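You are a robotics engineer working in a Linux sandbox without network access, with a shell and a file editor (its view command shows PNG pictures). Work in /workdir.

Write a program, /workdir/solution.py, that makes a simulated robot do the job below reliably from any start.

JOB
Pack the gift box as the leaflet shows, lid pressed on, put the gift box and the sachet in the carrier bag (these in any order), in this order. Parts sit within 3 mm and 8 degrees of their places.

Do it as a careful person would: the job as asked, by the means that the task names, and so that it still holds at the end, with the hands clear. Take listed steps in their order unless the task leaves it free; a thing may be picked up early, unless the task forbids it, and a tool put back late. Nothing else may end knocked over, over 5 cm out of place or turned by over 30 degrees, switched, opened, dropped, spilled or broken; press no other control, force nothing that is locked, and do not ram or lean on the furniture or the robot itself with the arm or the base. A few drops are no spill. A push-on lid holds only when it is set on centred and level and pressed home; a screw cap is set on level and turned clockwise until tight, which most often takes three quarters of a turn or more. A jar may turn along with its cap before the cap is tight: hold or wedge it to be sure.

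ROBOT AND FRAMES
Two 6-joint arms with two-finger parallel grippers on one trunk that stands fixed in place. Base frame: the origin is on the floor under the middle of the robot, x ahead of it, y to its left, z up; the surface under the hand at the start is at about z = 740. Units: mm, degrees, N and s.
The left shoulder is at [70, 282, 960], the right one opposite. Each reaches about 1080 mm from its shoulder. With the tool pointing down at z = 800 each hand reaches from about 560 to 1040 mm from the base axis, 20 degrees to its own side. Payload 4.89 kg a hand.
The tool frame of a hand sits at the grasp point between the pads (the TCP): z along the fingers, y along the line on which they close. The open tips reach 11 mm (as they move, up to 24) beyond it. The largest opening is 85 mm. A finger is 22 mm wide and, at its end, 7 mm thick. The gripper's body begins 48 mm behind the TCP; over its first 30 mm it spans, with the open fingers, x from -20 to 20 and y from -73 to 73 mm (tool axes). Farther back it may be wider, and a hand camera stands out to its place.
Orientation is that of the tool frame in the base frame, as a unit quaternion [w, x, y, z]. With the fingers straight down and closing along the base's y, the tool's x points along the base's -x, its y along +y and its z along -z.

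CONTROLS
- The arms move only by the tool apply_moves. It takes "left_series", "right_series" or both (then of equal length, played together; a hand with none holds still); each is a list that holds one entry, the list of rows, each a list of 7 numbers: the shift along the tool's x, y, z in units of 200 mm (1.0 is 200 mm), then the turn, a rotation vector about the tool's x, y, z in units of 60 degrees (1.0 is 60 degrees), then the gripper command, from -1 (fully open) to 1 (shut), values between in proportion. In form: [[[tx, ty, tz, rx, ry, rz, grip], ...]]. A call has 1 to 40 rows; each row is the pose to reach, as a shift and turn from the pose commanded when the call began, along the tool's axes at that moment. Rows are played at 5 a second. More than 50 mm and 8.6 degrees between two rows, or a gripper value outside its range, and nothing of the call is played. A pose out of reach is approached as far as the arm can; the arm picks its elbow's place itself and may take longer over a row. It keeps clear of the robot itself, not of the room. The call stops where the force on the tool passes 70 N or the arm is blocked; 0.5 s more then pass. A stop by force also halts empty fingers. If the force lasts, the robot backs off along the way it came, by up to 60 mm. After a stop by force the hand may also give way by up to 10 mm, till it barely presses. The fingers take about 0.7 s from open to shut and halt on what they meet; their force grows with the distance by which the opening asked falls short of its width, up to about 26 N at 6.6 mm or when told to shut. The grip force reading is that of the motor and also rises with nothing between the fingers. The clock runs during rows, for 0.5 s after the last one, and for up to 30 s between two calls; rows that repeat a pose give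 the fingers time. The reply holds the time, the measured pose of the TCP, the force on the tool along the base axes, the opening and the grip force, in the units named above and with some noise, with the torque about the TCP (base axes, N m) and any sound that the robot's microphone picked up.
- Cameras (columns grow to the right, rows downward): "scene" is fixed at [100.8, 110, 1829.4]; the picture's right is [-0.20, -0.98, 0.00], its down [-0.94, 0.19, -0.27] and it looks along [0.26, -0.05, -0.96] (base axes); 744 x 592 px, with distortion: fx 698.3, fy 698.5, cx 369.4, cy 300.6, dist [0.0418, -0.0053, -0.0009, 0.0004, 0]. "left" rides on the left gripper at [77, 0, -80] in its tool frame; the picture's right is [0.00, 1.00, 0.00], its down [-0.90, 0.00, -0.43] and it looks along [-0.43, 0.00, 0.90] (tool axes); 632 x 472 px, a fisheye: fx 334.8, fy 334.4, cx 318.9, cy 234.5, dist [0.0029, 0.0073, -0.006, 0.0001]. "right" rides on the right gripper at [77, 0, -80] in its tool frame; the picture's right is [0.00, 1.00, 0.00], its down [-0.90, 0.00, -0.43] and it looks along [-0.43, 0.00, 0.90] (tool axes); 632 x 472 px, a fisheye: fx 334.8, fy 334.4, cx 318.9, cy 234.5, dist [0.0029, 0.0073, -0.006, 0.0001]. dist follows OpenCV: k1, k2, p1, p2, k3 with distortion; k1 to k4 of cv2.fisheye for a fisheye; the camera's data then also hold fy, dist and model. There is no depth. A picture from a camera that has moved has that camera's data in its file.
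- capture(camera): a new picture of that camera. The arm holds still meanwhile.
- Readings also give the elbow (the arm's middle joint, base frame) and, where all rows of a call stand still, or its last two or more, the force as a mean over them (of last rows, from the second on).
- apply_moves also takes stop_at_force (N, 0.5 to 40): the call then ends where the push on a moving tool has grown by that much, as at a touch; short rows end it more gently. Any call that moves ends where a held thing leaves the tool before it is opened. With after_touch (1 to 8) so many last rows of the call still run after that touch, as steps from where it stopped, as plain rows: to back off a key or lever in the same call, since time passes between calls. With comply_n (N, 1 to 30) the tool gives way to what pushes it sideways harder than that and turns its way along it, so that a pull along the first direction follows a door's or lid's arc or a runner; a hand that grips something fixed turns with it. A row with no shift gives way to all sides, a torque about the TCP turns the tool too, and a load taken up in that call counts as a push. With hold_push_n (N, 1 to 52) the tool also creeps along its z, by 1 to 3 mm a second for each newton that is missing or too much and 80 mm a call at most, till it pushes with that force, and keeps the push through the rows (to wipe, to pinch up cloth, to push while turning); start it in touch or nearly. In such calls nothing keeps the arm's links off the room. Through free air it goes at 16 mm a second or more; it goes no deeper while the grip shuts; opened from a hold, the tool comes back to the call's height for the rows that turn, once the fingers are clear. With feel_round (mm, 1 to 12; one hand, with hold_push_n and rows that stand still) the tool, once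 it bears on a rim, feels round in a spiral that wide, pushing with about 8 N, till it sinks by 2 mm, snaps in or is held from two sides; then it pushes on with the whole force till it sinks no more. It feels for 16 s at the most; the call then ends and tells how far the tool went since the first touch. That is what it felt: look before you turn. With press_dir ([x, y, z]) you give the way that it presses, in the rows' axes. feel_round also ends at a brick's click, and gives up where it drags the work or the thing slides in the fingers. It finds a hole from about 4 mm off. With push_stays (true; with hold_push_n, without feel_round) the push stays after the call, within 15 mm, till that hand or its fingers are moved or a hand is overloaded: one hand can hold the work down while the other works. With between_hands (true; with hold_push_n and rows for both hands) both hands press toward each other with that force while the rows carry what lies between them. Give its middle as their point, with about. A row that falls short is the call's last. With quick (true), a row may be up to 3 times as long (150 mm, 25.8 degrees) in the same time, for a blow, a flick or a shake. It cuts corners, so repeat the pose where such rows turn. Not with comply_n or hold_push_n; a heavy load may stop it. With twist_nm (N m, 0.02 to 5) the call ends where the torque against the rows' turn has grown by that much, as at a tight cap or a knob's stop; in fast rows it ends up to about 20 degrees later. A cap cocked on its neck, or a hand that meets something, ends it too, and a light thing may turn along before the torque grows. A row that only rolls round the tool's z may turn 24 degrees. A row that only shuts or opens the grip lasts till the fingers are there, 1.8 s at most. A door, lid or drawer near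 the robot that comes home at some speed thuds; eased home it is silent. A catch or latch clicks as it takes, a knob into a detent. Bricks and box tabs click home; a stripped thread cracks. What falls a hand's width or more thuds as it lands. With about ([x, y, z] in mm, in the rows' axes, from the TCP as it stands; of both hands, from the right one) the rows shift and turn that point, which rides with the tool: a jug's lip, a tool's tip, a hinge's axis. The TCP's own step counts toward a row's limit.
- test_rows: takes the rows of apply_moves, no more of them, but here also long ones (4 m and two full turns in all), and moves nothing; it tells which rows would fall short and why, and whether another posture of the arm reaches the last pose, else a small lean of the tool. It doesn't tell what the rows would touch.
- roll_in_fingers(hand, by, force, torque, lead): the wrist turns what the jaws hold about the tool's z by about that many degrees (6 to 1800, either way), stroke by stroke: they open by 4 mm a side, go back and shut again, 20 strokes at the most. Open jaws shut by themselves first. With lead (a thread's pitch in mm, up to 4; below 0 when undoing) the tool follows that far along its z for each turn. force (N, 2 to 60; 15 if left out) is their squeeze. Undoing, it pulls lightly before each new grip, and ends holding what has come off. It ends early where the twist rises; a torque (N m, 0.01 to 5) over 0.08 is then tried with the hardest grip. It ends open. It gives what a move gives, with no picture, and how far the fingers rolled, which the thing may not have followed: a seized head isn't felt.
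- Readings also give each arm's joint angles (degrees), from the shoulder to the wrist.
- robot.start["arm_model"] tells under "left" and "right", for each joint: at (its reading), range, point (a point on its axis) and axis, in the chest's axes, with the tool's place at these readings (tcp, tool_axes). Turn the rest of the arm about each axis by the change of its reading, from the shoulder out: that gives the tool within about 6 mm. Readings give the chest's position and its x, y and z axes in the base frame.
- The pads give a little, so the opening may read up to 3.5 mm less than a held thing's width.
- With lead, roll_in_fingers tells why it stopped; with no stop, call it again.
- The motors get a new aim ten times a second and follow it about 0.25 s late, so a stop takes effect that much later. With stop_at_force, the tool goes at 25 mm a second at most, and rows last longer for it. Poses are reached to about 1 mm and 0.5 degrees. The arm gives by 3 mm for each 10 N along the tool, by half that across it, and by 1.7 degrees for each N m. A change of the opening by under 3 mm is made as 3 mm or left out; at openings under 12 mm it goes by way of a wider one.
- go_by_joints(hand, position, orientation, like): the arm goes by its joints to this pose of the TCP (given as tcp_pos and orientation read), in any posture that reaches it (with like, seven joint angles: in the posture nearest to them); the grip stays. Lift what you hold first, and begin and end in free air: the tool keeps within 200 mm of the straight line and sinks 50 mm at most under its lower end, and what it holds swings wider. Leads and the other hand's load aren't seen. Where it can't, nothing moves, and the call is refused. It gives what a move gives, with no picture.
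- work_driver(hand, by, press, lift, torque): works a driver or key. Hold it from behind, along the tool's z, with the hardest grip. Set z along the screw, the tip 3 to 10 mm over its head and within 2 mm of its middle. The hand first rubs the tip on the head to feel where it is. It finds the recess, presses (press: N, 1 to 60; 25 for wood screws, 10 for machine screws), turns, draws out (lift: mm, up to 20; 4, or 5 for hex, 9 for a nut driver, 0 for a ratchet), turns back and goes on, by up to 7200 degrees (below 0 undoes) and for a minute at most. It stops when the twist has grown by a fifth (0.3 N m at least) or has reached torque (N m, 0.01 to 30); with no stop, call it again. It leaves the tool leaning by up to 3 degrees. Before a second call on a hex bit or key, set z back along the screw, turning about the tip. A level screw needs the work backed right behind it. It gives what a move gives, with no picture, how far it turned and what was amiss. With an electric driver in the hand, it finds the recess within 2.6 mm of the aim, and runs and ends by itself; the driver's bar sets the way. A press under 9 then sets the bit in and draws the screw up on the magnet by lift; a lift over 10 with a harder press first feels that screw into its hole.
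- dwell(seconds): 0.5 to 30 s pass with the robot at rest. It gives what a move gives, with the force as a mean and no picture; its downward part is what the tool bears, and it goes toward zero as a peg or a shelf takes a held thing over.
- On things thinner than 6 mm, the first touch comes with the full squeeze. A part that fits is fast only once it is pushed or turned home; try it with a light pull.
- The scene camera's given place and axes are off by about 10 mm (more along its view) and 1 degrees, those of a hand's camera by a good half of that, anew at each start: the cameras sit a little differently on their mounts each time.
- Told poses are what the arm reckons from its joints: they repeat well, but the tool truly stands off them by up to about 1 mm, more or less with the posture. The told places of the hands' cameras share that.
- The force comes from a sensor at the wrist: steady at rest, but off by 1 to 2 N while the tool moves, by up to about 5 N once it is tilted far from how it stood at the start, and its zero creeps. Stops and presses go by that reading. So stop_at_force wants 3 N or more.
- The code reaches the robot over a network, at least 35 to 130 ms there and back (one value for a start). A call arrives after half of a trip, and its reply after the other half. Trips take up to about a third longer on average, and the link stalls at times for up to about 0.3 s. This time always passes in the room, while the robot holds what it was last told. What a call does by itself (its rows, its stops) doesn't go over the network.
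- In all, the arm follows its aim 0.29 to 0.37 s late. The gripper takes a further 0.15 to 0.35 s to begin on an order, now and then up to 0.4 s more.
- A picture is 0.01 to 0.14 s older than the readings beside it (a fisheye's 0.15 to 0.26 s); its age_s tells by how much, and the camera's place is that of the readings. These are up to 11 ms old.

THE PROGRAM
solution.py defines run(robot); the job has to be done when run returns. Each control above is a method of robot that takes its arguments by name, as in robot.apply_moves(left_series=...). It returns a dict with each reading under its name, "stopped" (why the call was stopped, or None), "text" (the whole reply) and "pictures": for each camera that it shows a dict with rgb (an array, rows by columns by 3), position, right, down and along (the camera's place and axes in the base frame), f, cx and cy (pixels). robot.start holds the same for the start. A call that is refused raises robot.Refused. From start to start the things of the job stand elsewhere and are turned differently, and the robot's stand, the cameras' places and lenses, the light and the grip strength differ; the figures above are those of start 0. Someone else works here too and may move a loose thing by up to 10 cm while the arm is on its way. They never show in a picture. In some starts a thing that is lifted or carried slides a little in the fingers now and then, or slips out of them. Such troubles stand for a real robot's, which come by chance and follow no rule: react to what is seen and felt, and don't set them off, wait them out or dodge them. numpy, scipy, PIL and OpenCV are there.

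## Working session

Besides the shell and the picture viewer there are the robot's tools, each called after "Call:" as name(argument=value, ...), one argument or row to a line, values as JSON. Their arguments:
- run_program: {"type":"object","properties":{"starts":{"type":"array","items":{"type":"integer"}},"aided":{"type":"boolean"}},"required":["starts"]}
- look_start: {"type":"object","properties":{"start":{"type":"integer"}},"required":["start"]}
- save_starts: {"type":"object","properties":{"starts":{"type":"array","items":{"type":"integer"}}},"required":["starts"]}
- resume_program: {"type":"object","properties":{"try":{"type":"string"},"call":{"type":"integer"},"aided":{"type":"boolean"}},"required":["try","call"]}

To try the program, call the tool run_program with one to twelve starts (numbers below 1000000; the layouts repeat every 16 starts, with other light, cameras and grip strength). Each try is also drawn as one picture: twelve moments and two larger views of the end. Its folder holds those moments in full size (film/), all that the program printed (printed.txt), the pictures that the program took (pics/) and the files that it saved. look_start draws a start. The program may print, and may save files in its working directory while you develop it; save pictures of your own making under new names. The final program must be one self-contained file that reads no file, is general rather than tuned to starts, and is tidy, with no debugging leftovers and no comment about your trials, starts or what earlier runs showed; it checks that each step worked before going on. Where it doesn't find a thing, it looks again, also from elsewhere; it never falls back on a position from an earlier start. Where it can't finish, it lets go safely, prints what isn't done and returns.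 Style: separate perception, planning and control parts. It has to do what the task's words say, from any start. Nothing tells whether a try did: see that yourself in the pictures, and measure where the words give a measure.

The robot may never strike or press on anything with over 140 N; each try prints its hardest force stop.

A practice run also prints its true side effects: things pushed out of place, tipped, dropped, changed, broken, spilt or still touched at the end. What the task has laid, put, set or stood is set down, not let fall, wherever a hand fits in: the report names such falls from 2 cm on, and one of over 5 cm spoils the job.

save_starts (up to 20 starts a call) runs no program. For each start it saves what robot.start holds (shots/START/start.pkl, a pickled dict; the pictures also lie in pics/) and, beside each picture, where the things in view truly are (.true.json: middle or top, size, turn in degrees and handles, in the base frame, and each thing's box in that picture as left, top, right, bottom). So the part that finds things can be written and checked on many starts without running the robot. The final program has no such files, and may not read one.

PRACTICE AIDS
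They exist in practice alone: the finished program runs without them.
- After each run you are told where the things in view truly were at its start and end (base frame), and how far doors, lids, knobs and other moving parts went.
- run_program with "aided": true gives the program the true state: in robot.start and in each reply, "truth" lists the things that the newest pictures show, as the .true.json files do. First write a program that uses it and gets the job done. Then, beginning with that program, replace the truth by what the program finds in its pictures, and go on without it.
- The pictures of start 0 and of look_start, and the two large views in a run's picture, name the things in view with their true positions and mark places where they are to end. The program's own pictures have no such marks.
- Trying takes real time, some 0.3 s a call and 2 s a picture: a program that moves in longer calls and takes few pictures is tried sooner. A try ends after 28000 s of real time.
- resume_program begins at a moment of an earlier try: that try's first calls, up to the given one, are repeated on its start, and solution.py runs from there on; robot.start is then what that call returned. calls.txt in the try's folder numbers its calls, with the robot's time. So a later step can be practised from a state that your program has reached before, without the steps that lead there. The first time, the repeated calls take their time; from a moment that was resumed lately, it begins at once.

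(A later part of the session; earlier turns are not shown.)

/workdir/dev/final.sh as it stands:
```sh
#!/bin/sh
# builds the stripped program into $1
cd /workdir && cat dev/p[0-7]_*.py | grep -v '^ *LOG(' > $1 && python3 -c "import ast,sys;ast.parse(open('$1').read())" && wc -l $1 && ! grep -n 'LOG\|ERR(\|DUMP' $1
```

```bash
cd /workdir; sh dev/final.sh solution.py; cp solution.py dev/final_v2.py; wc solution.py; awk 'length>120' solution.py; grep -nE "LOG|DUMP|ERR\(|truth|pickle|open\(|__import__|start ?[0-9]|trial|debug" solution.py; python3 -m pyflakes solution.py 2>&1 | head; python3 -c "import ast;ast.parse(open('solution.py').read());print('ok')"; sed -n 1,480p solution.py
```

```text
2446 solution.py
  2446  14567 117245 solution.py
python3.13: No module named pyflakes
ok
"""Packs the gift box as its leaflet shows and puts the box and the sachet into the carrier bag.

The parts of this file: geometry, models of the things, perception, planning, control, and the
job that strings them together. Units are mm, degrees and N; a pose is a 4 x 4 matrix.
"""
import collections
import contextlib
import functools
import itertools
from dataclasses import dataclass, field

import cv2
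import numpy as np
from scipy import ndimage
from scipy.spatial import ConvexHull
from scipy.spatial.transform import Rotation


class Trouble(Exception):
    """A step did not work out; the job looks again and tries once more."""


class NoWay(Trouble):
    """The hand has no free way to a pose."""


# ======================================================================================
# Geometry
# ======================================================================================

X, Y, Z = np.eye(3)


def unit(v):
    v = np.asarray(v, float)
    return v / (np.linalg.norm(v, axis=-1, keepdims=True) + 1e-12)


def pose(p=(0, 0, 0), R=np.eye(3)):
    T = np.eye(4)
    T[:3, :3], T[:3, 3] = R, p
    return T


def shift(x=0.0, y=0.0, z=0.0):
    return pose((x, y, z))


def turn(axis, degrees):
    """A pure rotation about an axis through the origin."""
    return pose(R=cv2.Rodrigues(unit(axis) * np.radians(degrees))[0])


def twist(v):
    """The pose for three shifts and a rotation vector."""
    return pose(v[:3], cv2.Rodrigues(np.radians(np.asarray(v[3:6], float)))[0])


def rotation_vector(R):
    return Rotation.from_matrix(R[:3, :3]).as_rotvec(degrees=True)


def inverse(T):
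    return pose(-T[:3, :3].T @ T[:3, 3], T[:3, :3].T)


def carry(T, points):
    return np.asarray(points, float) @ T[:3, :3].T + T[:3, 3]


def angle(a, b):
    return float(np.degrees(np.arccos(np.clip(unit(a) @ unit(b), -1, 1))))


def wrap(degrees, period=360):
    return (degrees + period / 2) % period - period / 2


def heading(v):
    return float(np.degrees(np.arctan2(v[1], v[0])))


def apart(A, B):
    """Distance and angle between two poses."""
    return (float(np.linalg.norm(A[:3, 3] - B[:3, 3])),
            float(np.linalg.norm(rotation_vector(A[:3, :3].T @ B[:3, :3]))))


def raising(up):
    """The shortest turn that points the given direction upward."""
    return turn(np.cross(up, Z) + 1e-9 * X, angle(up, Z))


def tool_down(p, yaw=0.0, pitch=0.0):
    """A tool pose with the fingers down; at yaw 0 the camera is on the robot's side."""
    return pose(p) @ turn(Z, yaw) @ turn(Y, 180 + pitch)


def lean_and_yaw(T):
    """A tool's orientation as its lean from straight down (a rotation vector) and its yaw."""
    lean = unit(np.cross(-Z, T[:3, 2])) * angle(-Z, T[:3, 2])
    return lean, heading(-(twist([0, 0, 0, *-lean]) @ T)[:3, 0])


def orientation_path(start, end, spin=None):
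    """Orientations between two tool poses as a function of 0..1, and the degrees on the way.

    Of the two ways round the vertical, the one nearer to spin is taken.
    """
    (lean0, yaw0), (lean1, yaw1) = lean_and_yaw(start), lean_and_yaw(end)
    yawing = (spin or 0) + wrap(yaw1 - yaw0 - (spin or 0))

    def between(s):
        return (twist([0, 0, 0, *(lean0 + s * (lean1 - lean0))]) @ tool_down((0, 0, 0), yaw0 + s * yawing))[:3, :3]

    return between, abs(yawing) + np.linalg.norm(lean1 - lean0)


@dataclass
class Block:
    """An oriented cuboid, or a cylinder about its z: it hides things and is in a hand's way."""
    T: np.ndarray
    half: np.ndarray
    round: bool = False

    def moved(self, T):
        return Block(T @ self.T, self.half, self.round)

    def distance(self, points):
        """Signed distance of points from the block."""
        x, y, z = np.moveaxis(np.abs((points - self.T[:3, 3]) @ self.T[:3, :3]), -1, 0)
        across = [np.hypot(x, y) - self.half[0]] if self.round else [x - self.half[0], y - self.half[1]]
        beyond = np.array(across + [z - self.half[2]])
        return np.sqrt((np.maximum(beyond, 0) ** 2).sum(axis=0)) + np.minimum(beyond.max(axis=0), 0)

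    def entry(self, eye, ways, margin):
        """After how many of its lengths each way from the eye meets the block, or infinity."""
        origin = (eye - self.T[:3, 3]) @ self.T[:3, :3]
        ways = ways @ self.T[:3, :3] + 1e-9
        a, b = (-self.half - margin - origin) / ways, (self.half + margin - origin) / ways
        enter, leave = np.minimum(a, b), np.maximum(a, b)
        if self.round:
            square = ways[..., 0] ** 2 + ways[..., 1] ** 2
            nearest = -(ways[..., :2] @ origin[:2]) / square
            chord = nearest ** 2 + ((self.half[0] + margin) ** 2 - origin[:2] @ origin[:2]) / square
            chord = np.sqrt(np.maximum(chord, 0))[..., None]
            enter[..., :2], leave[..., :2] = nearest[..., None] - chord, nearest[..., None] + chord
        enter, leave = enter.max(axis=-1), leave.min(axis=-1)
        return np.where((enter < leave) & (leave > 0), enter, np.inf)

    def skin(self, step):
        """Points all over the surface."""
        axes = [np.linspace(-h, h, int(np.ceil(2 * h / step)) + 1) for h in self.half]
        grid = np.stack(np.meshgrid(*axes), -1).reshape(-1, 3)
        grid = grid[np.isclose(np.abs(grid), self.half).any(axis=1)]
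        if self.round:
            grid[:, :2] /= np.maximum(1, np.linalg.norm(grid[:, :2], axis=1) / self.half[0])[:, None]
        return carry(self.T, grid)


def rod(a, b, radius):
    """A cylinder between two points."""
    frame = pose((a + b) / 2) @ inverse(raising(b - a))
    return Block(frame, np.array([radius, radius, np.linalg.norm(b - a) / 2]), round=True)


def block(low, high):
    low, high = np.asarray(low, float), np.asarray(high, float)
    return Block(pose((low + high) / 2), np.abs(high - low) / 2)


# ======================================================================================
# Models: the gripper and the things of the job
# ======================================================================================

CAMERA_MOUNT = shift(76.9, 0, -79.85) @ turn(Y, -25.46) @ turn(Z, 90)
WIDEST = 85.0


def tip_reach(opening):
    """How far the finger tips stand beyond the TCP; they swing forward as they shut."""
    return float(np.sqrt(57.5 ** 2 - (opening / 2 - 5.7) ** 2) - 33.0)


def bar(a, b, half_x, half_thickness):
    """A link of the finger mechanism between two points given as (y, z)."""
    a, b = np.array([0, *a], float), np.array([0, *b], float)
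    along = unit(b - a)
    frame = pose((a + b) / 2, np.column_stack([X, np.cross(along, X), along]))
    return Block(frame, np.array([half_x, half_thickness, np.linalg.norm(b - a) / 2 + half_thickness]))


def finger_blocks(opening):
    """The two fingers and their links in the tool frame, the pads first."""
    y, tip = opening / 2, tip_reach(opening)
    inner, outer = (y + 7.5, tip - 44.5), (y + 25.5, tip - 51.0)
    knuckle = (62.0 - max(0.0, 44.0 - opening) * 0.14, -66.0 - opening * 0.25)
    parts = [block((-11, y, tip - 38), (11, y + 7.5, tip)),
             block((-7, y + 7.5, tip - 38), (7, y + 14, tip - 11)),
             bar(inner, outer, 13.5, 6.5), bar(inner, (13.2, -77.5), 19.5, 6.5), bar(outer, knuckle, 13.5, 6.5),
             bar(knuckle, (30.6, -83.5), 13.5, 6.5)]
    return [side for part in parts for side in (part, part.moved(turn(Z, 180)))]


PALM = [block((-30, -38, -92), (30, 38, -64)), block((-40, -40, -190), (40, 40, -92))]
CAMERA_HOUSING = [Block(CAMERA_MOUNT @ shift(z=-16), np.full(3, 18.0)), block((40, -12, -135), (85, 12, -105))]

# Colour keys: weights on white-balanced RGB that are higher on a thing than around it.
GOLD_KEY = np.array([0.6, 0.4, -1.0])
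PINK_KEY = np.array([1.0, -1.0, 0.0])
COPPER_KEY = np.array([1.0, -0.5, -1.0])
GREEN_KEY = np.array([-0.4, 1.0, -0.6])
WHITE_KEY = np.array([0.0, 0.0, 0.6])
DARK_KEY = np.array([-0.2, -0.2, -0.2])
MAT_KEY = np.array([-1.0, 0.8, 0.0])
NO_KEY = np.zeros(3)

COLOURS = ["gold", "pink", "green", "brown", "copper", "white", "dark", "mat"]
OUTLINE, CORNER, MARK = 0, 1, 2


class Shape:
    """A rigid thing: sample points on its edges and coloured faces, and the room it takes.

    An OUTLINE edge shows only against the background, a CORNER also between two faces in view,
    and a MARK wherever its face is in view. rests lists the directions of the thing that may
    point up, each with the turn about the vertical after which the thing looks the same (0 if round).
    sure is the share of its edges that a search has to see.
    """

    def __init__(self, size, rests):
        self.size, self.rests = np.array(size, float), rests
        self.symmetries = [turn(Z, yaw) for yaw in range(0, 360, rests[0][1] or 15)]
        self.solids = [block(-self.size / 2, self.size / 2)]
        self.blinds, self.sure, self.glossy = [], 0.55, False
        self.edges, self.paints, self.corners = np.zeros((0, 19)), np.zeros((0, 7)), np.zeros((0, 3))

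    def line(self, a, b, face1, face2, kind, key=NO_KEY, out=None, step=2.5):
        a, b = np.asarray(a, float), np.asarray(b, float)
        count = max(1, int(np.linalg.norm(b - a) / step))
        out = unit(np.add(face1, face2)) if out is None else out
        rows = [[*(a + (b - a) * (k + 0.5) / count), *unit(b - a), *face1, *face2, *out, *key, kind]
                for k in range(count)]
        self.edges = np.vstack([self.edges, rows])

    def loop(self, ring, key=NO_KEY, step=2.5):
        """A closed line on a level face; the key is higher inside."""
        for a, b, side in sides_of(ring):
            self.line(a, b, Z, Z, MARK, key, side, step)

    def loft(self, rings, keys, step=2.5, creases=True):
        """A convex body through level rings, from the foot up; one key for each band."""
        rings = np.array(rings, float)
        self.corners = np.vstack([self.corners, *rings])
        after = np.roll(rings, -1, axis=1)
        sides = unit(np.cross(after[1:] - rings[:-1], rings[1:] - after[:-1]))
        bands = [np.tile(-Z, (rings.shape[1], 1)), *sides, np.tile(Z, (rings.shape[1], 1))]
        for level, ring in enumerate(rings):
            key = keys[min(level, len(keys) - 1)]
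            for k, point in enumerate(ring):
                edges = [(after[level, k], bands[level][k], bands[level + 1][k])]
                if level < len(sides):
                    edges.append((rings[level + 1, k], sides[level, k - 1], sides[level, k]))
                for end, face1, face2 in edges:
                    kind = CORNER if creases and face1 @ face2 < 0.5 else OUTLINE
                    self.line(point, end, face1, face2, kind, key, step=step)

    def paint(self, points, normals, colour):
        """Sample points that show the given colour."""
        points = np.asarray(points, float)
        rows = [points, np.broadcast_to(normals, points.shape), np.full((len(points), 1), COLOURS.index(colour))]
        self.paints = np.vstack([self.paints, np.hstack(rows)])

    def paint_cuboid(self, colour, step):
        inner = np.maximum(self.size / 2 - 2.5, 0)
        for axis, sign in itertools.product(range(3), (-1, 1)):
            spans = [np.unique(np.linspace(-h, h, int(2 * h / step) + 3)) for h in inner]
            spans[axis] = [sign * self.size[axis] / 2]
            self.paint(list(itertools.product(*spans)), sign * np.eye(3)[axis], colour)

    def leanings(self):
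        """Like rests, the directions that may point up when the thing leans on something."""
        if self.solids[0].round:
            tilts = [(0, tilt) for tilt in (22, 45, 68, 112, 135, 158)]
        elif self.size.max() > 100:
            tilts = [(0, tilt) for tilt in (15, 30, 45, 60, 75)] + [(90, 8), (90, 16)]
        else:
            tilts = list(itertools.product((0, 45, 90, 135), (25, 50, 75))) + [(45, 90), (135, 90)]
        return [((turn(Z, bearing) @ turn(X, tilt))[:3, 2], 360) for bearing, tilt in tilts]

    def lowest(self, T):
        return float(carry(T, self.corners)[:, 2].min())

    def resting(self, up, yaw, place):
        """The pose of the thing on a level place, with one of its directions pointing up."""
        T = turn(Z, yaw) @ raising(up)
        return pose(place) @ shift(z=-self.lowest(T)) @ T


def rectangle(length, width, z, x=0.0):
    return np.array([[x + a * length / 2, b * width / 2, z] for a, b in ((1, 1), (-1, 1), (-1, -1), (1, -1))])


def circle(radius, z, x=0.0, count=40):
    t = np.arange(count) * 2 * np.pi / count
    return np.column_stack([x + radius * np.cos(t), radius * np.sin(t), np.full(count, z)])


def sides_of(ring):
    """Start, end and outward normal of each side of a level polygon."""
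    return [(a, b, unit(np.cross(b - a, Z))) for a, b in zip(ring, np.roll(ring, -1, axis=0))]


def cuboid_shape(size, key, colour, rests, step, rounding=0.0, creases=True):
    shape = Shape(size, rests)
    length, width, height = shape.size - rounding
    shape.loft([rectangle(length, width, z) for z in (-height / 2, height / 2)], [key], step, creases)
    shape.paint_cuboid(colour, 4 * step)
    shape.glossy = colour == "gold"
    return shape


def pot_shape(colour, key):
    """A round pot with a gold cap that bears a disc of the pot's colour."""
    shape = Shape((34, 34, 40), [(Z, 0), (X, 360), (-Z, 0)])
    shape.solids[0].round = True
    cap_foot = 7.2
    shape.loft([circle(15.6, -19.8), circle(17, -18.4), circle(16.95, cap_foot), circle(16.8, 18.6),
                circle(15.6, 19.8)], [key, key, NO_KEY, NO_KEY], 1.5)
    shape.loop(circle(11.55, 20))
    for a, b, side in sides_of(circle(17, cap_foot)):
        shape.line(a, b, side, side, MARK, out=Z)
    for z in (-16, -9, -2, 3, 10.5, 16):
        shape.paint(circle(17, z, count=12), circle(1, 0, count=12), "gold" if z > cap_foot else colour)
    shape.paint(np.vstack([circle(8, 20, count=10), circle(3.5, 20, count=4)]), Z, colour)
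    shape.paint(circle(14.3, 20, count=16), Z, "gold")
    shape.paint(np.vstack([circle(13, -20, count=12), circle(6, -20, count=6)]), -Z, colour)
    return shape


def tag_shape():
    """A white card; in shadow its face may be darker than what lies beside it."""
    shape = cuboid_shape((34, 2, 40), WHITE_KEY, "white", [(Z, 180), (Y, 180), (X, 180)], 1.2, creases=False)
    shape.edges[np.abs(shape.edges[:, 5]) > 0.9, 15:18] = NO_KEY
    shape.sure = 0.7
    return shape


INSERT_SIZE = (175.6, 43.6, 24.0)
WELLS_X = (-65.85, -23.8, 18.3)
POCKET_X, SLOT_X = 54.0, 77.0
INSERT_TOP = 19.0


def add_holes(shape, z):
    for ring in [circle(17.8, z, x) for x in WELLS_X] + [rectangle(17.6, 33.6, z, POCKET_X)]:
        shape.loop(ring)
    shape.loop(rectangle(3.6, 35.6, z, SLOT_X), DARK_KEY / 2)


def insert_shape():
    shape = cuboid_shape(INSERT_SIZE, DARK_KEY, "dark", [(Z, 360), (X, 360), (Y, 360)], 3.0)
    add_holes(shape, INSERT_SIZE[2] / 2)
    return shape


def box_shape(packed=()):
    """The open box, a white neck on a gold foot, with the named parts in their places."""
    shape = Shape((190, 58, 18), [(Z, 360 if packed else 180)])
    shape.corners = shape.solids[0].skin(1e3)
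    for length, width, sign in [(183.4, 51.4, 1)] + [(177.2, 45.0, -1)] * (not packed):
        for a, b, side in sides_of(rectangle(length, width, 9)):
            shape.line(a, b, Z, sign * side, OUTLINE, WHITE_KEY, step=3.0)
    for ring, key in ((rectangle(183.4, 51.4, 1), WHITE_KEY), (rectangle(189.8, 57.6, -8.5), GOLD_KEY)):
        for a, b, side in sides_of(ring):
            shape.line(a, b, side, side, MARK, key, -Z, step=5.0)
    if not packed:
        along = np.linspace(-85, 85, 15)
        shape.paint([(x, y, 9) for x in along for y in (-24.2, 24.2)], Z, "white")
        shape.paint([(x, y, 9) for x in (-90.2, 90.2) for y in (-15, -5, 5, 15)], Z, "white")
        shape.paint([(0.85 * x, y, -5) for x in along for y in (-8, 8)], Z, "gold")
        return shape
    for a, b, side in sides_of(rectangle(*INSERT_SIZE[:2], INSERT_TOP)):
        shape.line(a, b, Z, side, CORNER, DARK_KEY)
    add_holes(shape, INSERT_TOP)
    shape.blinds = [SHAPES[name].solids[0].moved(PLACES[name]) for name in packed]
    shape.solids += shape.blinds
    shape.blinds[0] = shape.blinds[0].moved(shift(z=-1.5))
    top = np.array([(x, y, INSERT_TOP) for x in np.linspace(-84, 84, 25) for y in (-18, -6, 6, 18)])
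    for name, solid in zip(packed[1:], shape.blinds[1:]):
        top = top[solid.distance(top) > 3]
        for row in SHAPES[name].paints[SHAPES[name].paints[:, 5] > 0.9]:
            shape.paint(carry(PLACES[name] @ shift(z=1.5), [row[:3]]), Z, COLOURS[int(row[6])])
    shape.paint(top, Z, "dark")
    return shape


def rim_shape():
    """The inner edge of the lid's rim, which tells its open side."""
    shape = Shape((190, 58, 41), [(Z, 180)])
    for a, b, side in sides_of(rectangle(184, 52, -20.5)):
        shape.line(a, b, -Z, -Z, MARK, -WHITE_KEY, side, 3.5)
    return shape


def sachet_shape():
    """A stand-up pouch: a rounded foot with a white label, and a hollow shoulder that tapers to a flat seam."""
    shape = Shape((82, 34, 95), [(Z, 180), (unit((0, 1, -0.16)), 360)])
    t = (np.arange(28) + 0.5) * 2 * np.pi / 28
    section = np.column_stack([np.sign(f(t)) * np.abs(f(t)) ** 0.55 for f in (np.cos, np.sin)])
    profile = [(-47.5, 35, 15.8), (-35, 37.4, 16.3), (-20, 39, 14.8), (-6, 39.7, 13), (8, 40.2, 9.3), (20, 40.8, 4.5),
               (30, 41, 1.1), (47.5, 41, 1.1)]
    rings = [np.column_stack([section * (a, b), np.full(len(t), z)]) for z, a, b in profile]
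    shape.loft(rings, [COPPER_KEY], 3.0, creases=False)
    x, z, level = shape.edges[:, 0], shape.edges[:, 2], np.abs(shape.edges[:, 5]) < 0.01
    label, hollow = (np.abs(x) < 24) & (np.abs(z + 15) < 25), level & (np.abs(z - 25) < 10)
    shape.edges[label, 15:18] = NO_KEY
    shape.edges, shape.sure = shape.edges[~hollow], 0.45
    for lower, upper in zip(rings, rings[1:]):
        middle = ((lower + upper) / 2)[::2]
        shape.paint(middle, unit(middle * (0.2, 1, 0)) + 0.15 * Z, "copper")
    shape.paint(rings[0][::2] * (0.7, 0.6, 1), -Z, "copper")
    shape.solids = [block((-39, -17, -47.5), (39, 17, 5)), block((-41, -9, 5), (41, 9, 47.5))]
    return shape


BAG_RIM, HANDLE_TOP = 62.5, 171.5


def bag_shape():
    """The open carrier bag, with an upright handle on each long wall."""
    shape = Shape((238, 133, 2 * BAG_RIM), [(Z, 180)])
    shape.loft([rectangle(237, 130, -BAG_RIM), rectangle(238, 133.3, BAG_RIM)], [GOLD_KEY], 5.0, creases=False)
    for z in (-30, 10, 50):
        for a, b, _ in sides_of(rectangle(228, 123, z)):
            shape.paint(np.linspace(a, b, 7)[1:], Z, "gold")
    shape.solids += [block((-55, y - 6, BAG_RIM), (55, y + 6, HANDLE_TOP)) for y in (-66, 66)]
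    shape.sure = 0.45
    return shape


def mat_shape():
    shape = Shape((520, 260, 6), [(Z, 180)])
    shape.corners = shape.solids[0].skin(1e3)
    shape.sure = 0.3
    shape.loop(rectangle(520, 260, 3), MAT_KEY, 10.0)
    shape.paint([(x, y, 3) for x in np.linspace(-250, 250, 15) for y in np.linspace(-120, 120, 7)], Z, "mat")
    return shape


def leaflet_shape():
    """The white board with the leaflet, leaning back before a dark wall; its y runs up the page."""
    shape = Shape((420, 301, 4), [(turn(X, -60)[:3, 2], 360)])
    shape.corners = shape.solids[0].skin(1e3)
    shape.solids = [block((-210, -152, -20), (210, 152, 2))]
    shape.loop(rectangle(420, 301, 0), -DARK_KEY, 8.0)
    return shape


SHAPES = {
    "insert": insert_shape(),
    "face cream": pot_shape("white", NO_KEY),
    "clay mask": pot_shape("green", GREEN_KEY),
    "night cream": pot_shape("brown", PINK_KEY),
    "soap": cuboid_shape((16, 32, 40), PINK_KEY, "pink", [(Z, 180), (X, 180), (Y, 180)], 1.5, rounding=0.6),
    "tag": tag_shape(),
    "lid": cuboid_shape((190, 58, 41), GOLD_KEY, "gold", [(Z, 180), (X, 360), (Y, 360), (-Z, 180)], 3.5, rounding=0.2),
    "lid's rim": rim_shape(),
    "box": box_shape(),
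    "shut box": cuboid_shape((190, 58, 51), GOLD_KEY, "gold", [(Z, 180), (Y, 180)], 3.5, rounding=0.2),
    "sachet": sachet_shape(),
    "bag": bag_shape(),
    "mat": mat_shape(),
    "leaflet": leaflet_shape(),
}

# What the leaflet shows: the parts in their order, each with its place in the box.
PLACES = {
    "insert": shift(z=7),
    "face cream": shift(WELLS_X[0], 0, 15),
```

```bash
cd /workdir; sed -n 481,980p solution.py
```

```text
    "clay mask": shift(WELLS_X[1], 0, 15),
    "night cream": shift(WELLS_X[2], 0, 15),
    "soap": shift(POCKET_X, 0, 15),
    "tag": shift(SLOT_X, 0, 15) @ turn(Z, 90),
    "lid": shift(z=21.5),
}

# ======================================================================================
# Perception
# ======================================================================================

@dataclass
class Camera:
    """What is learnt about a hand's camera: where it truly sits, and its colour cast."""
    correction: np.ndarray = field(default_factory=lambda: np.eye(4))
    gain: np.ndarray = field(default_factory=lambda: np.ones(3))
    margin: float = 8.0


class View:
    """One picture of a hand's fisheye camera, with the hand and what it holds."""

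    def __init__(self, picture, camera, tcp, opening):
        self.camera = camera
        self.raw = cv2.GaussianBlur(np.asarray(picture["rgb"], np.float32), (0, 0), 0.7)
        axes = np.column_stack([picture["right"], picture["down"], picture["along"]])
        # Placed from the TCP as read, so that what the hand sees and where it goes share one frame.
        self.tool = pose(tcp, Rotation.from_matrix(axes).as_matrix() @ CAMERA_MOUNT[:3, :3].T)
        self.told = self.tool @ CAMERA_MOUNT
        self.focal = np.array([picture["f"], picture.get("fy", picture["f"])])
        self.centre = np.array([picture["cx"], picture["cy"]])
        self.lens = np.array(picture["dist"][:4])
        self.hand = [part.moved(self.tool) for part in finger_blocks(opening)[:10] + PALM[:1]]
        self.load = []

    @property
    def T(self):
        return self.told @ self.camera.correction

    def _bend(self, t2):
        k = self.lens
        return 1 + t2 * (k[0] + t2 * (k[1] + t2 * (k[2] + t2 * k[3])))

    def pixels(self, points):
        T = self.T
        q = (points - T[:3, 3]) @ T[:3, :3]
        r = np.hypot(q[..., 0], q[..., 1]) + 1e-9
        t = np.arctan2(r, q[..., 2])
        return q[..., :2] * (t * self._bend(np.minimum(t, 1.3) ** 2) / r)[..., None] * self.focal + self.centre

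    def rays(self, pixels):
        m = (np.asarray(pixels, float) - self.centre) / self.focal
        d = np.linalg.norm(m, axis=-1) + 1e-9
        t = d
        for _ in range(4):
            t = d / self._bend(t * t)
        return np.concatenate([m * (np.sin(t) / d)[..., None], np.cos(t)[..., None]], -1) @ self.T[:3, :3].T

    def slopes(self, points):
        """Pixels of points and their change for each mm along the base axes (n x 2 x 3)."""
        uv = self.pixels(points[:, None] + np.vstack([np.zeros(3), 0.01 * np.eye(3)]))
        return uv[:, 0], (uv[:, 1:] - uv[:, :1]).transpose(0, 2, 1) / 0.01

    def framed(self, uv, border=3):
        height, width = self.raw.shape[:2]
        inside = ((uv > border) & (uv < (width - 1 - border, height - 1 - border))).all(axis=-1)
        return inside & (np.linalg.norm((uv - self.centre) / self.focal, axis=-1) < 1.04)

    def shows(self, points, blocks=()):
        """Which points are in the picture and hidden neither by the hand nor by the blocks."""
        return self.framed(self.pixels(points)) & (self.free_way(points - self.T[:3, 3], blocks) >= 1)

    def free_way(self, ways, blocks):
        """After how many of its lengths each way from the camera meets the hand or a block."""
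        eye = self.T[:3, 3]
        return np.min([part.entry(eye, ways, self.camera.margin) for part in self.hand + self.load]
                      + [part.entry(eye, ways, 1.0) for part in blocks], axis=0)


def sample(image, uv):
    """Bilinear look-up at pixel places given as rows x columns x 2."""
    uv = uv.astype(np.float32)
    return cv2.remap(image, uv[..., 0], uv[..., 1], cv2.INTER_LINEAR, borderMode=cv2.BORDER_REPLICATE)


# ---- Fitting a shape's edges to pictures ---------------------------------------------

# From nearer than this, a lamp's glare may whiten much of a glossy face.
GLARE_RANGE = 200.0


@dataclass
class Edges:
    """Model points in view, and how far along their normals the picture's edges lie from them."""
    index: np.ndarray
    points: np.ndarray
    gradient: np.ndarray
    offset: np.ndarray
    weight: np.ndarray
    expected: np.ndarray


def find_edges(view, shape, T, reach, blocks=()):
    at, direction, face1, face2, out, key = np.split(shape.edges[:, :18], 6, axis=1)
    to_eye = unit(carry(inverse(T), view.T[:3, 3]) - at)
    facing1, facing2 = (to_eye * face1).sum(1), (to_eye * face2).sum(1)
    outline = (facing1 > 0) != (facing2 > 0)
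    marked = (shape.edges[:, 18] == MARK) & (facing1 > 0.2)
    crease = (shape.edges[:, 18] == CORNER) & (np.minimum(facing1, facing2) > 0.15)
    index = np.flatnonzero(outline | marked | crease)
    index = index[view.shows(carry(T, at[index]), [*blocks, *(blind.moved(T) for blind in shape.blinds)])]
    if not len(index):
        return Edges(index, np.zeros((0, 3)), np.zeros((0, 3)), *np.zeros((3, 0)))
    points = carry(T, at[index])
    uv, slopes = view.slopes(points)
    along = unit(np.einsum("nij,nj->ni", slopes, direction[index] @ T[:3, :3].T))
    normal = along[:, ::-1] * (1, -1)
    outward = np.einsum("nij,nj->ni", slopes, out[index] @ T[:3, :3].T)
    normal *= np.where((normal * outward).sum(1) < 0, -1, 1)[:, None]

    steps = np.arange(-np.ceil(reach) - 3, np.ceil(reach) + 3.5)
    line = uv[:, None] + steps[:, None] * normal[:, None]
    profile = sum(sample(view.raw, line + side * along[:, None]) for side in (-1.2, 0, 1.2)) / 3 * view.camera.gain
    strength = np.linalg.norm(profile[:, 2:] - profile[:, :-2], axis=2)
    key = key[index] * ~crease[index, None]
    fall = np.einsum("nsc,nc->ns", profile[:, :-4] - profile[:, 4:], key)
    if shape.glossy and np.linalg.norm(T[:3, 3] - view.T[:3, 3]) < GLARE_RANGE:
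        whiteness = (profile / view.camera.gain).min(axis=2)
        fall = np.where(whiteness[:, :-4] > 235, np.maximum(fall, whiteness[:, :-4] - whiteness[:, 4:]), fall)
    gate = np.where(key.any(axis=1)[:, None], np.clip(fall / 8, 0, 1), 1)
    before, here, after = strength[:, :-2], strength[:, 1:-1], strength[:, 2:]
    quality = np.where((here >= before) & (here > after), gate * here / (here + 12), 0)
    best = np.argmax(quality * np.exp(-0.5 * (steps[2:-2] / reach) ** 2), axis=1)
    rows = np.arange(len(index))
    a, b, c = before[rows, best], here[rows, best], after[rows, best]
    offset = steps[2:-2][best] + np.clip(0.5 * (a - c) / (a - 2 * b + c - 1e-6), -0.5, 0.5)
    expected = np.where(crease[index], 0.3, 1.0)
    weight = expected * np.clip((quality[rows, best] - 0.2) / 0.35, 0, 1)
    return Edges(index, points, np.einsum("ni,nij->nj", normal, slopes), offset, weight, expected)


def pose_slopes(edges, about):
    """How the edges' offsets change with a shift and a turn about a point, in base axes."""
    return np.hstack([edges.gradient, np.radians(np.cross(edges.points - about, edges.gradient))])


def robust_weights(edges, left_over, reach):
    return edges.weight / (1 + (left_over / max(0.5, 0.3 * reach)) ** 2) ** 2 / EDGE_NOISE ** 2


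def nudged(T, step):
    return pose(T[:3, 3] + step[:3], twist(step)[:3, :3] @ T[:3, :3])


def pose_error(T, guess):
    return np.concatenate([T[:3, 3] - guess[:3, 3], rotation_vector(T[:3, :3] @ guess[:3, :3].T)])


EDGE_NOISE = 1.5


@dataclass
class Fit:
    """A pose, the share of the edges in view that the pictures bear out, and how many points are in view."""
    T: np.ndarray
    support: float
    count: int

    def beats(self, other):
        """Whether it is clearly the better fit, and not just because less of it is in view."""
        return self.support > other.support + 0.15 and self.support * self.count > other.support * other.count


def fit_shape(views, shape, guess, slack, reaches=(6, 4, 2.5, 1.5), blocks=(), axes=np.eye(3), start=None):
    """The pose near the guess that lays the shape's edges on those of the pictures.

    slack gives the guess's uncertainty: shifts along and turns about the given axes.
    """
    frame = np.kron(np.eye(2), axes)
    prior = frame @ np.diag(1 / np.square(slack)) @ frame.T
    T = (guess if start is None else start).copy()
    for reach in reaches:
        found = [find_edges(view, shape, T, reach, blocks) for view in views]
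        edges = Edges(*(np.concatenate([getattr(e, name) for e in found]) for name in Edges.__annotations__))
        slopes, error, step = pose_slopes(edges, T[:3, 3]), pose_error(T, guess), np.zeros(6)
        for width in (2 * reach, reach, reach):
            weighted = slopes.T * robust_weights(edges, edges.offset - slopes @ step, width)
            normal = weighted @ slopes + prior
            step = np.linalg.solve(normal, weighted @ edges.offset - prior @ error)
        T = nudged(T, step)
    hits = sum(agreeing(e, e.offset - pose_slopes(e, T[:3, 3]) @ step, 0.5 * (len(views) > 1)) for e in found)
    return Fit(T, hits / (edges.expected.sum() + 3), len(edges.index))


def best_of(fits):
    return max(fits, key=lambda fit: fit.support, default=None)


def fit_around(views, shape, T, blocks):
    """The best fit some way off a pose; a long thing looks much the same when shifted along itself or turned round."""
    long = shape.size[0] > 100
    flips = (0, 180) if long and len(shape.symmetries) == 1 else (0,)
    shifts = itertools.product(range(-60, 61, 10) if long else (0,), (0, -20, 20) if shape.size[1] > 100 else (0,))
    starts = [T @ turn(Z, flip) @ shift(x, y) for (x, y), flip in itertools.product(shifts, flips)]
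    slack = [8, 8, 0.5, 0.5, 0.5, 10]
    return best_of(fit_shape(views, shape, start, slack, (20, 12, 6, 3, 1.5), blocks) for start in starts)


def agreeing(edges, left_over, play=0.0):
    """How many edges of one view lie where they should, when the view may be off by some play."""
    if play:
        weighted = edges.gradient.T * robust_weights(edges, left_over, 5)
        normal = weighted @ edges.gradient + np.eye(3) / play ** 2
        left_over = left_over - edges.gradient @ np.linalg.solve(normal, weighted @ left_over)
    return float((edges.weight * np.exp(-0.5 * (left_over / 0.9) ** 2)).sum())


def adjust(camera, views, things):
    """Refines a camera's place together with the poses of some level things, given as (shape, pose).

    Returns the things' poses and the worst support among the views that show most of them.
    """
    poses = [T for _, T in things]
    size = 6 + 6 * len(things)
    prior = np.diag(1 / np.square([5, 5, 12, 0.6, 0.6, 0.6] + [30, 30, 0.3, 0.1, 0.1, 10] * len(things)))
    for reach in (14, 10, 7, 5, 3, 2, 1.5, 1.5):
        rows = []
        for view, (k, (shape, _)) in itertools.product(views, enumerate(things)):
            edges = find_edges(view, shape, poses[k], reach)
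            slopes = np.zeros((len(edges.index), size))
            slopes[:, :6] = -pose_slopes(edges, view.T[:3, 3]) @ np.kron(np.eye(2), view.T[:3, :3])
            slopes[:, 6 + 6 * k:12 + 6 * k] = pose_slopes(edges, poses[k][:3, 3])
            rows.append((edges, slopes))
        error = np.concatenate([pose_error(camera.correction, np.eye(4))]
                               + [pose_error(T, guess) for T, (_, guess) in zip(poses, things)])
        step = np.zeros(size)
        for width in (2 * reach, reach, reach):
            normal, right = prior.copy(), -prior @ error
            for edges, slopes in rows:
                weighted = slopes.T * robust_weights(edges, edges.offset - slopes @ step, width)
                normal, right = normal + weighted @ slopes, right + weighted @ edges.offset
            step = np.linalg.solve(normal, right)
        camera.correction = camera.correction @ twist(step[:6])
        poses = [nudged(T, step[6 + 6 * k:12 + 6 * k]) for k, T in enumerate(poses)]
    hits = [(agreeing(edges, edges.offset - slopes @ step, 0.5), edges.expected.sum()) for edges, slopes in rows]
    hits, expected = np.reshape(hits, (len(views), -1, 2)).sum(axis=1).T
    return poses, min((hits / np.maximum(expected, 100))[expected >= 0.6 * expected.max()])


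def calibrate(camera, views, things, found_in):
    """Finds where a camera truly sits on its hand; returns the things' refined poses, or None.

    Things that were found in some of this camera's views share its error.
    """
    def drifted(T, offset):
        error = np.mean([view.told[:3, :3] @ offset for view in found_in], axis=0)
        ray = np.mean([T[:3, 3] - view.told[:3, 3] for view in found_in], axis=0)
        return shift(*(error - ray * error[2] / ray[2])) @ T

    starts = itertools.product((0, -6, 6, -12, 12), (0, -6, 6, -12, 12), (0, -12, 12, -24, 24))
    results = []
    for offset in sorted(starts, key=lambda offset: np.linalg.norm(np.divide(offset, (1, 1, 2.2))))[:70]:
        camera.correction = shift(*offset)
        guesses = [(shape, drifted(T, offset) if found_in else T) for shape, T in things]
        results.append((*adjust(camera, [*found_in, *views], guesses), camera.correction))
        if results[-1][1] > 0.72:
            break
    poses, support, camera.correction = max(results, key=lambda result: result[1])
    for _ in range(5):
        before = camera.correction
        poses, support = adjust(camera, [*found_in, *views], [(shape, T) for (shape, _), T in zip(things, poses)])
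        if apart(camera.correction, before)[0] < 0.3:
            break
    if support > 0.55:
        return poses
    camera.correction = np.eye(4)
    return None


# ---- Searching for a shape by its colours --------------------------------------------

TABLE_TOP = 740.0
MAT_GREY = 150.0


def ramp(values, zero, one):
    return np.clip((values - zero) / (one - zero), 0, 1)


def tints(rgb):
    """Redness, yellowness, rosiness (which warm or cool light leaves alone) and brightness."""
    r, g, b = np.moveaxis(np.log(rgb / MAT_GREY + 0.02), -1, 0)
    return r - g, g - b, r - g - 0.7 * (g - b), np.maximum(np.maximum(r, g), b)


def colour_shares(rgb, gain):
    """How well a camera's colours match each of COLOURS, from 0 to 1."""
    red, yellow, rose, light = tints(rgb * gain)
    glare = ramp(rgb[..., 1], 205, 230)
    plain = ramp(np.abs(yellow), 0.3, 0.18) * ramp(rose, 0.2, 0.13) * ramp(rose, -0.08, -0.03)
    reddish = ramp(yellow, -0.01, 0.05) * ramp(yellow, 0.75, 0.5)
    golden = np.maximum(ramp(yellow, 0.12, 0.3) * ramp(rose, 0.08, -0.02), ramp(yellow, 0.4, 0.65))
    shares = {
        "gold": np.maximum(golden * ramp(red, -0.1, -0.02) * ramp(light, -1.3, -0.9), glare / 2),
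        "pink": ramp(rose, 0.12, 0.2) * ramp(yellow, 0.07, 0.0) * ramp(light, -0.6, -0.3),
        "green": ramp(red, -0.06, -0.14) * ramp(yellow, 0.06, 0.16),
        "brown": ramp(rose, 0.14, 0.26) * reddish * ramp(light - 2 * rose, -0.25, -0.45) * ramp(light, -1.3, -0.9),
        "copper": ramp(rose, 0.08, 0.14) * reddish,
        "white": plain * np.maximum(ramp(rose, 0.015, 0.045) * ramp(light, -0.15, 0.15), glare),
        "dark": np.maximum(ramp(light, -0.25, -0.45) * ramp(rose, 0.04, 0.09) * ramp(yellow, 0.18, 0.08),
                           ramp(light, -0.7, -1.0) * ramp(yellow, 0.55, 0.35)),
        "mat": plain * ramp(rose, 0.05, 0.02) * ramp(light, -0.9, -0.6) * ramp(rgb.max(axis=-1), 250, 235),
    }
    return np.stack([shares[name] for name in COLOURS], -1)


def balance_colours(camera, views, area):
    """Sets the camera's gain so that the mat, the least rosy of the plain surfaces, is grey."""
    grid = np.stack(np.meshgrid(*(np.arange(low, high, 6) for low, high in area), [TABLE_TOP]), -1).reshape(-1, 3)
    rgb = np.vstack([sample(view.raw, view.pixels(grid)[None])[0][view.shows(grid)] for view in views])
    camera.gain = MAT_GREY / np.median(rgb[rgb.min(axis=1) > 0.6 * rgb.max(axis=1)], axis=0)
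    for _ in range(2):
        _, yellow, rose, light = tints(rgb * camera.gain)
        plain = (np.abs(yellow) < 0.15) & (np.abs(rose) < 0.12) & (light > -0.55) & (rgb.max(axis=1) < 235)
        camera.gain = MAT_GREY / np.median(rgb[plain & (rose <= np.percentile(rose[plain], 40))], axis=0)


class Evidence:
    """The colours that some views agree on, level by level over an area of the table."""

    def __init__(self, views, area, step, blocks):
        self.step, self.levels = step, {}
        self.grid = np.stack(np.meshgrid(*(np.arange(low, high, step) for low, high in area), indexing="ij"), -1)
        self.pictures = []
        for view in views:
            height, width = view.raw.shape[:2]
            coarse = np.stack(np.meshgrid(np.arange(0, width, 4), np.arange(0, height, 4)), -1) + 2.0
            depth = np.where(view.framed(coarse), view.free_way(view.rays(coarse), blocks), 0)
            shares = colour_shares(view.raw, view.camera.gain).astype(np.float32)
            self.pictures.append((view, shares, depth))

    def level(self, number):
        """For each colour, a map from -1/2 (not there) over 0 (not seen) to 1/2 (there)."""
        if number not in self.levels:
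            points = np.dstack([self.grid, np.full(self.grid.shape[:2], number * self.step)])
            total, count = 0.0, 0.3
            for view, shares, depth in self.pictures:
                uv = view.pixels(points)
                u, v = np.moveaxis(np.clip(np.rint(uv), 0, np.array(shares.shape[1::-1]) - 1).astype(int), -1, 0)
                seen = view.framed(uv) & (np.linalg.norm(points - view.T[:3, 3], axis=-1) < depth[v // 4, u // 4] + 3)
                total, count = total + (shares[v, u] - 0.5) * seen[..., None], count + seen[..., None]
            self.levels[number] = np.moveaxis(total / count, -1, 0).astype(np.float32, order="C")
        return self.levels[number]

    def match(self, points, weights, colour):
        """The mean evidence of a colour at points that are given from each place of the grid."""
        score = np.zeros(self.grid.shape[:2], np.float32)
        rows, columns = score.shape
        for (i, j, k), weight in zip(np.rint(points / self.step).astype(int), weights / weights.sum()):
            if abs(i) < rows and abs(j) < columns:
                source = self.level(k)[colour, max(i, 0):rows + min(i, 0), max(j, 0):columns + min(j, 0)]
                score[max(-i, 0):rows + min(-i, 0), max(-j, 0):columns + min(-j, 0)] += np.float32(weight) * source
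        return score

    def score(self, shape, T):
        """A map of how well a shape fits: all its colours are there, and one of them ends around it."""
        points, colours = carry(T, shape.paints[:, :3]), shape.paints[:, 6].astype(int)
        weights = 0.15 + shape.paints[:, 3:6] @ T[2, :3]
        corners, halo = carry(T, shape.corners), []
        for a, b, side in sides_of(corners[ConvexHull(corners[:, :2]).vertices] * (1, 1, 0)):
            halo += list(np.linspace(a, b, 2 * int(np.linalg.norm(b - a) / 9) + 3)[1::2] + 7 * side)
        halo = np.array(halo[::len(halo) // 24 + 1]) + np.percentile(points[weights > 0, 2], 70) * Z
        groups = [(weights > 0) & (colours == colour) for colour in set(colours[weights > 0])]
        inside = [self.match(points[group], weights[group], colours[group][0]) for group in groups]
        around = [self.match(halo, np.ones(len(halo)), colours[group][0]) for group in groups]
        return 0.35 * (np.min(inside, axis=0) + np.mean(inside, axis=0)) - 0.3 * np.min(around, axis=0)


def propose(evidence, shape, floor, rests, yaws, blocks):
    """Likely poses, with their scores, of a shape that rests at some height: a few places, each with a few turns."""
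    yaw_step = min(15.0, np.degrees(3 * evidence.step / shape.size.max()))
    for up, period in rests:
        turns = np.arange(0, max(period, 1), yaw_step) if yaws is None else np.array(yaws)
        poses = [shape.resting(up, yaw, (0, 0, floor)) for yaw in turns]
        scores = np.array([evidence.score(shape, T) for T in poses])
        middles = np.dstack([evidence.grid, np.full(evidence.grid.shape[:2], poses[0][2, 3])])
        for part in blocks:
            scores *= part.distance(middles) > -7
        best = scores.max(axis=0)
        peaks = np.argwhere((best == ndimage.maximum_filter(best, 11)) & (best > 0.03))
        for peak in sorted(peaks, key=lambda peak: -best[tuple(peak)])[:6]:
            near = np.abs(evidence.grid - evidence.grid[tuple(peak)]).max(axis=-1) < 5.5 * evidence.step
            around, left = scores[:, near], np.ones(len(turns), bool)
            while left.any() and around[left].max() > 0.7 * around.max():
                k, place = np.unravel_index((around * left[:, None]).argmax(), around.shape)
                left &= np.abs(wrap(turns - turns[k], max(period, 1))) > 25
                yield around[k, place], shift(*evidence.grid[near][place]) @ poses[k]


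def colour_match(views, shape, T, blocks=()):
    """How well the pictures show the shape's colours where they should be, from 0 to 1; a half if they cannot tell."""
    points, normals = carry(T, shape.paints[:, :3]), shape.paints[:, 3:6] @ T[:3, :3].T
    colours = shape.paints[:, 6].astype(int)
    blocks = [*blocks, *(blind.moved(T) for blind in shape.blinds)]
    hits, counts = np.zeros((2, len(COLOURS)))
    for view in views if len(points) else []:
        seen = view.shows(points, blocks) & ((unit(view.T[:3, 3] - points) * normals).sum(1) > 0.25)
        shares = colour_shares(sample(view.raw, view.pixels(points)[None])[0], view.camera.gain)
        np.add.at(hits, colours[seen], shares[seen, colours[seen]])
        np.add.at(counts, colours[seen], 1)
    shares = hits[counts > 2] / (counts[counts > 2] + 0.5)
    return float(np.exp(np.log(shares + 0.02).mean())) if len(shares) else 0.5


def merit(fit, views, shape, blocks=()):
    """How much speaks for a fit, by its edges and its colours."""
    return fit.support * colour_match(views, shape, fit.T, blocks)


def convincing(fit, views, shape, blocks, support):
    return fit.support > support and colour_match(views, shape, fit.T, blocks) > 0.35


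def search(views, shape, area, floors, blocks=(), rests=None, yaws=None):
    """The best fit of a shape that rests in the area at one of some heights, or None if it is not in the pictures."""
    def possible(fit):
        free = all(part.distance(fit.T[:3, 3]) > -12 for part in blocks)
        sunk = shape.lowest(fit.T) < TABLE_TOP - 2 - 5 * views[0].camera.margin
        return free and not sunk and fit.count > 25 * np.sqrt(len(views))

    def ranked(fits):
        return sorted(filter(possible, fits), key=lambda fit: -merit(fit, views, shape, blocks))

    step = float(np.clip(shape.size.max() / 45, 3, 6))
    slack = [2 * step + views[0].camera.margin] * 3 + [np.clip(500 / shape.size.max(), 1, 12)] * 2 + [15]
    reaches = np.geomspace(0.6 * step ** 2 + views[0].camera.margin / 2, 2.5, 4)
    fits, evidence = [], Evidence(views, area, step, blocks)
    proposals = [found for floor in floors
                 for found in propose(evidence, shape, floor, rests or shape.rests, yaws, blocks)]
    for _, T in sorted(proposals, key=lambda proposal: -proposal[0])[:60]:
        showing = [view for view in views if view.shows(carry(T, shape.corners), blocks).any()]
        if showing:
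            fits.append(fit_shape(showing, shape, T, slack, reaches, blocks))
    fits = ranked(fit_shape(views, shape, fit.T, slack, (4, 3, 2, 1.5, 1.5), blocks) for fit in ranked(fits)[:3])
    if fits and 0.15 < fits[0].support < 0.8:
        fits = ranked([*fits, fit_around(views, shape, fits[0].T, blocks)])
    return next((fit for fit in fits if convincing(fit, views, shape, blocks, shape.sure)), None)


def fit_held(view, shape, in_tool):
    """The pose of a held thing near its pose in the tool; it can only slide and pivot between the pads."""
    guess, axes = view.tool @ in_tool, view.tool[:3, :3]
    fit = fit_shape([view], shape, guess, [3, 0.5, 1.5, 1, 5, 1], axes=axes)
    if fit.support > 0.65:
        return fit
    down, step = unit(-axes[2] * (1, 0, 1)), float(np.clip(500 / shape.size.max(), 3, 14))
    slides = [fall * down + aside * np.cross(Y, down) for fall in range(-6, 28, 6) for aside in (-7, 0, 7)]
    starts = [view.tool @ pose(slide + 15 * Z) @ turn(Y, step * k) @ shift(z=-15) @ in_tool
              for slide in slides for k in range(-3, 4)]
    fits = [fit_shape([view], shape, T, [4, 0.5, 4, 1, step, 1], (10, 6, 4, 2.5, 1.5), axes=axes) for T in starts]
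    # The ends of a long thing may be out of the picture, so a shift along it needs good grounds.
    doubt = 0.015 * (shape.size.max() > 100)
    return max([fit] + [other for other in fits if other.beats(fit)],
               key=lambda fit: merit(fit, [view], shape) - doubt * np.linalg.norm((fit.T - guess)[:2, 3]))


def print_upward(views, T):
    """The pose of the tag, turned so that the half which bears the print is its upper one."""
    face = np.stack(np.meshgrid(np.arange(-14, 14.1, 1.0), 0.0, np.arange(-17, 17.1, 1.0), indexing="ij"), -1)[:, 0]
    points, lead = carry(T, face), 0.0
    for view in views:
        if abs(unit(view.T[:3, 3] - T[:3, 3]) @ T[:3, 1]) > 0.4 and view.shows(points).all():
            blue = np.log(sample(view.raw, view.pixels(points))[..., 2] + 5)
            ink = np.abs(blue - cv2.GaussianBlur(blue, (0, 0), 2.5))
            lead += (ink * np.sign(face[..., 2])).mean()
    return T @ turn(Y, 180) if lead < 0 and abs(T[2, 2]) < 0.9 else T


def rim_downward(views, T):
    """The pose of the lid, turned so that the side which shows a rim is its lower one."""
    def rim_seen(guess):
        found = [find_edges(view, SHAPES["lid's rim"], guess, 2.5) for view in views]
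        return sum(agreeing(edges, edges.offset, 0.5) - 0.35 * len(edges.index) for edges in found)

    return max((T, T @ turn(X, 180)), key=rim_seen)


def inside_of_bag(view, T):
    """The colours that a view from above shows in the bag, and where the hand leaves them in sight."""
    level = carry(T, np.stack(np.meshgrid(np.arange(-108, 109, 4.0), np.arange(-52, 53, 4.0), -25.0), -1)[:, :, 0])
    colours = np.log(cv2.GaussianBlur(sample(view.raw, view.pixels(level)), (0, 0), 1.0) + 10)
    return colours, ndimage.minimum_filter(view.shows(level), 5)


def differs(inside, before):
    """Whether the inside of the bag has changed by more than the exposure or a slight shift explains."""
    seen = inside[1] & before[1]
    colours = inside[0] - np.median((inside[0] - before[0])[seen], axis=0)
    low, high = (extreme(before[0], (3, 3, 1)) for extreme in (ndimage.minimum_filter, ndimage.maximum_filter))
    change = np.maximum(low - colours, colours - high).max(axis=-1)[seen]
```

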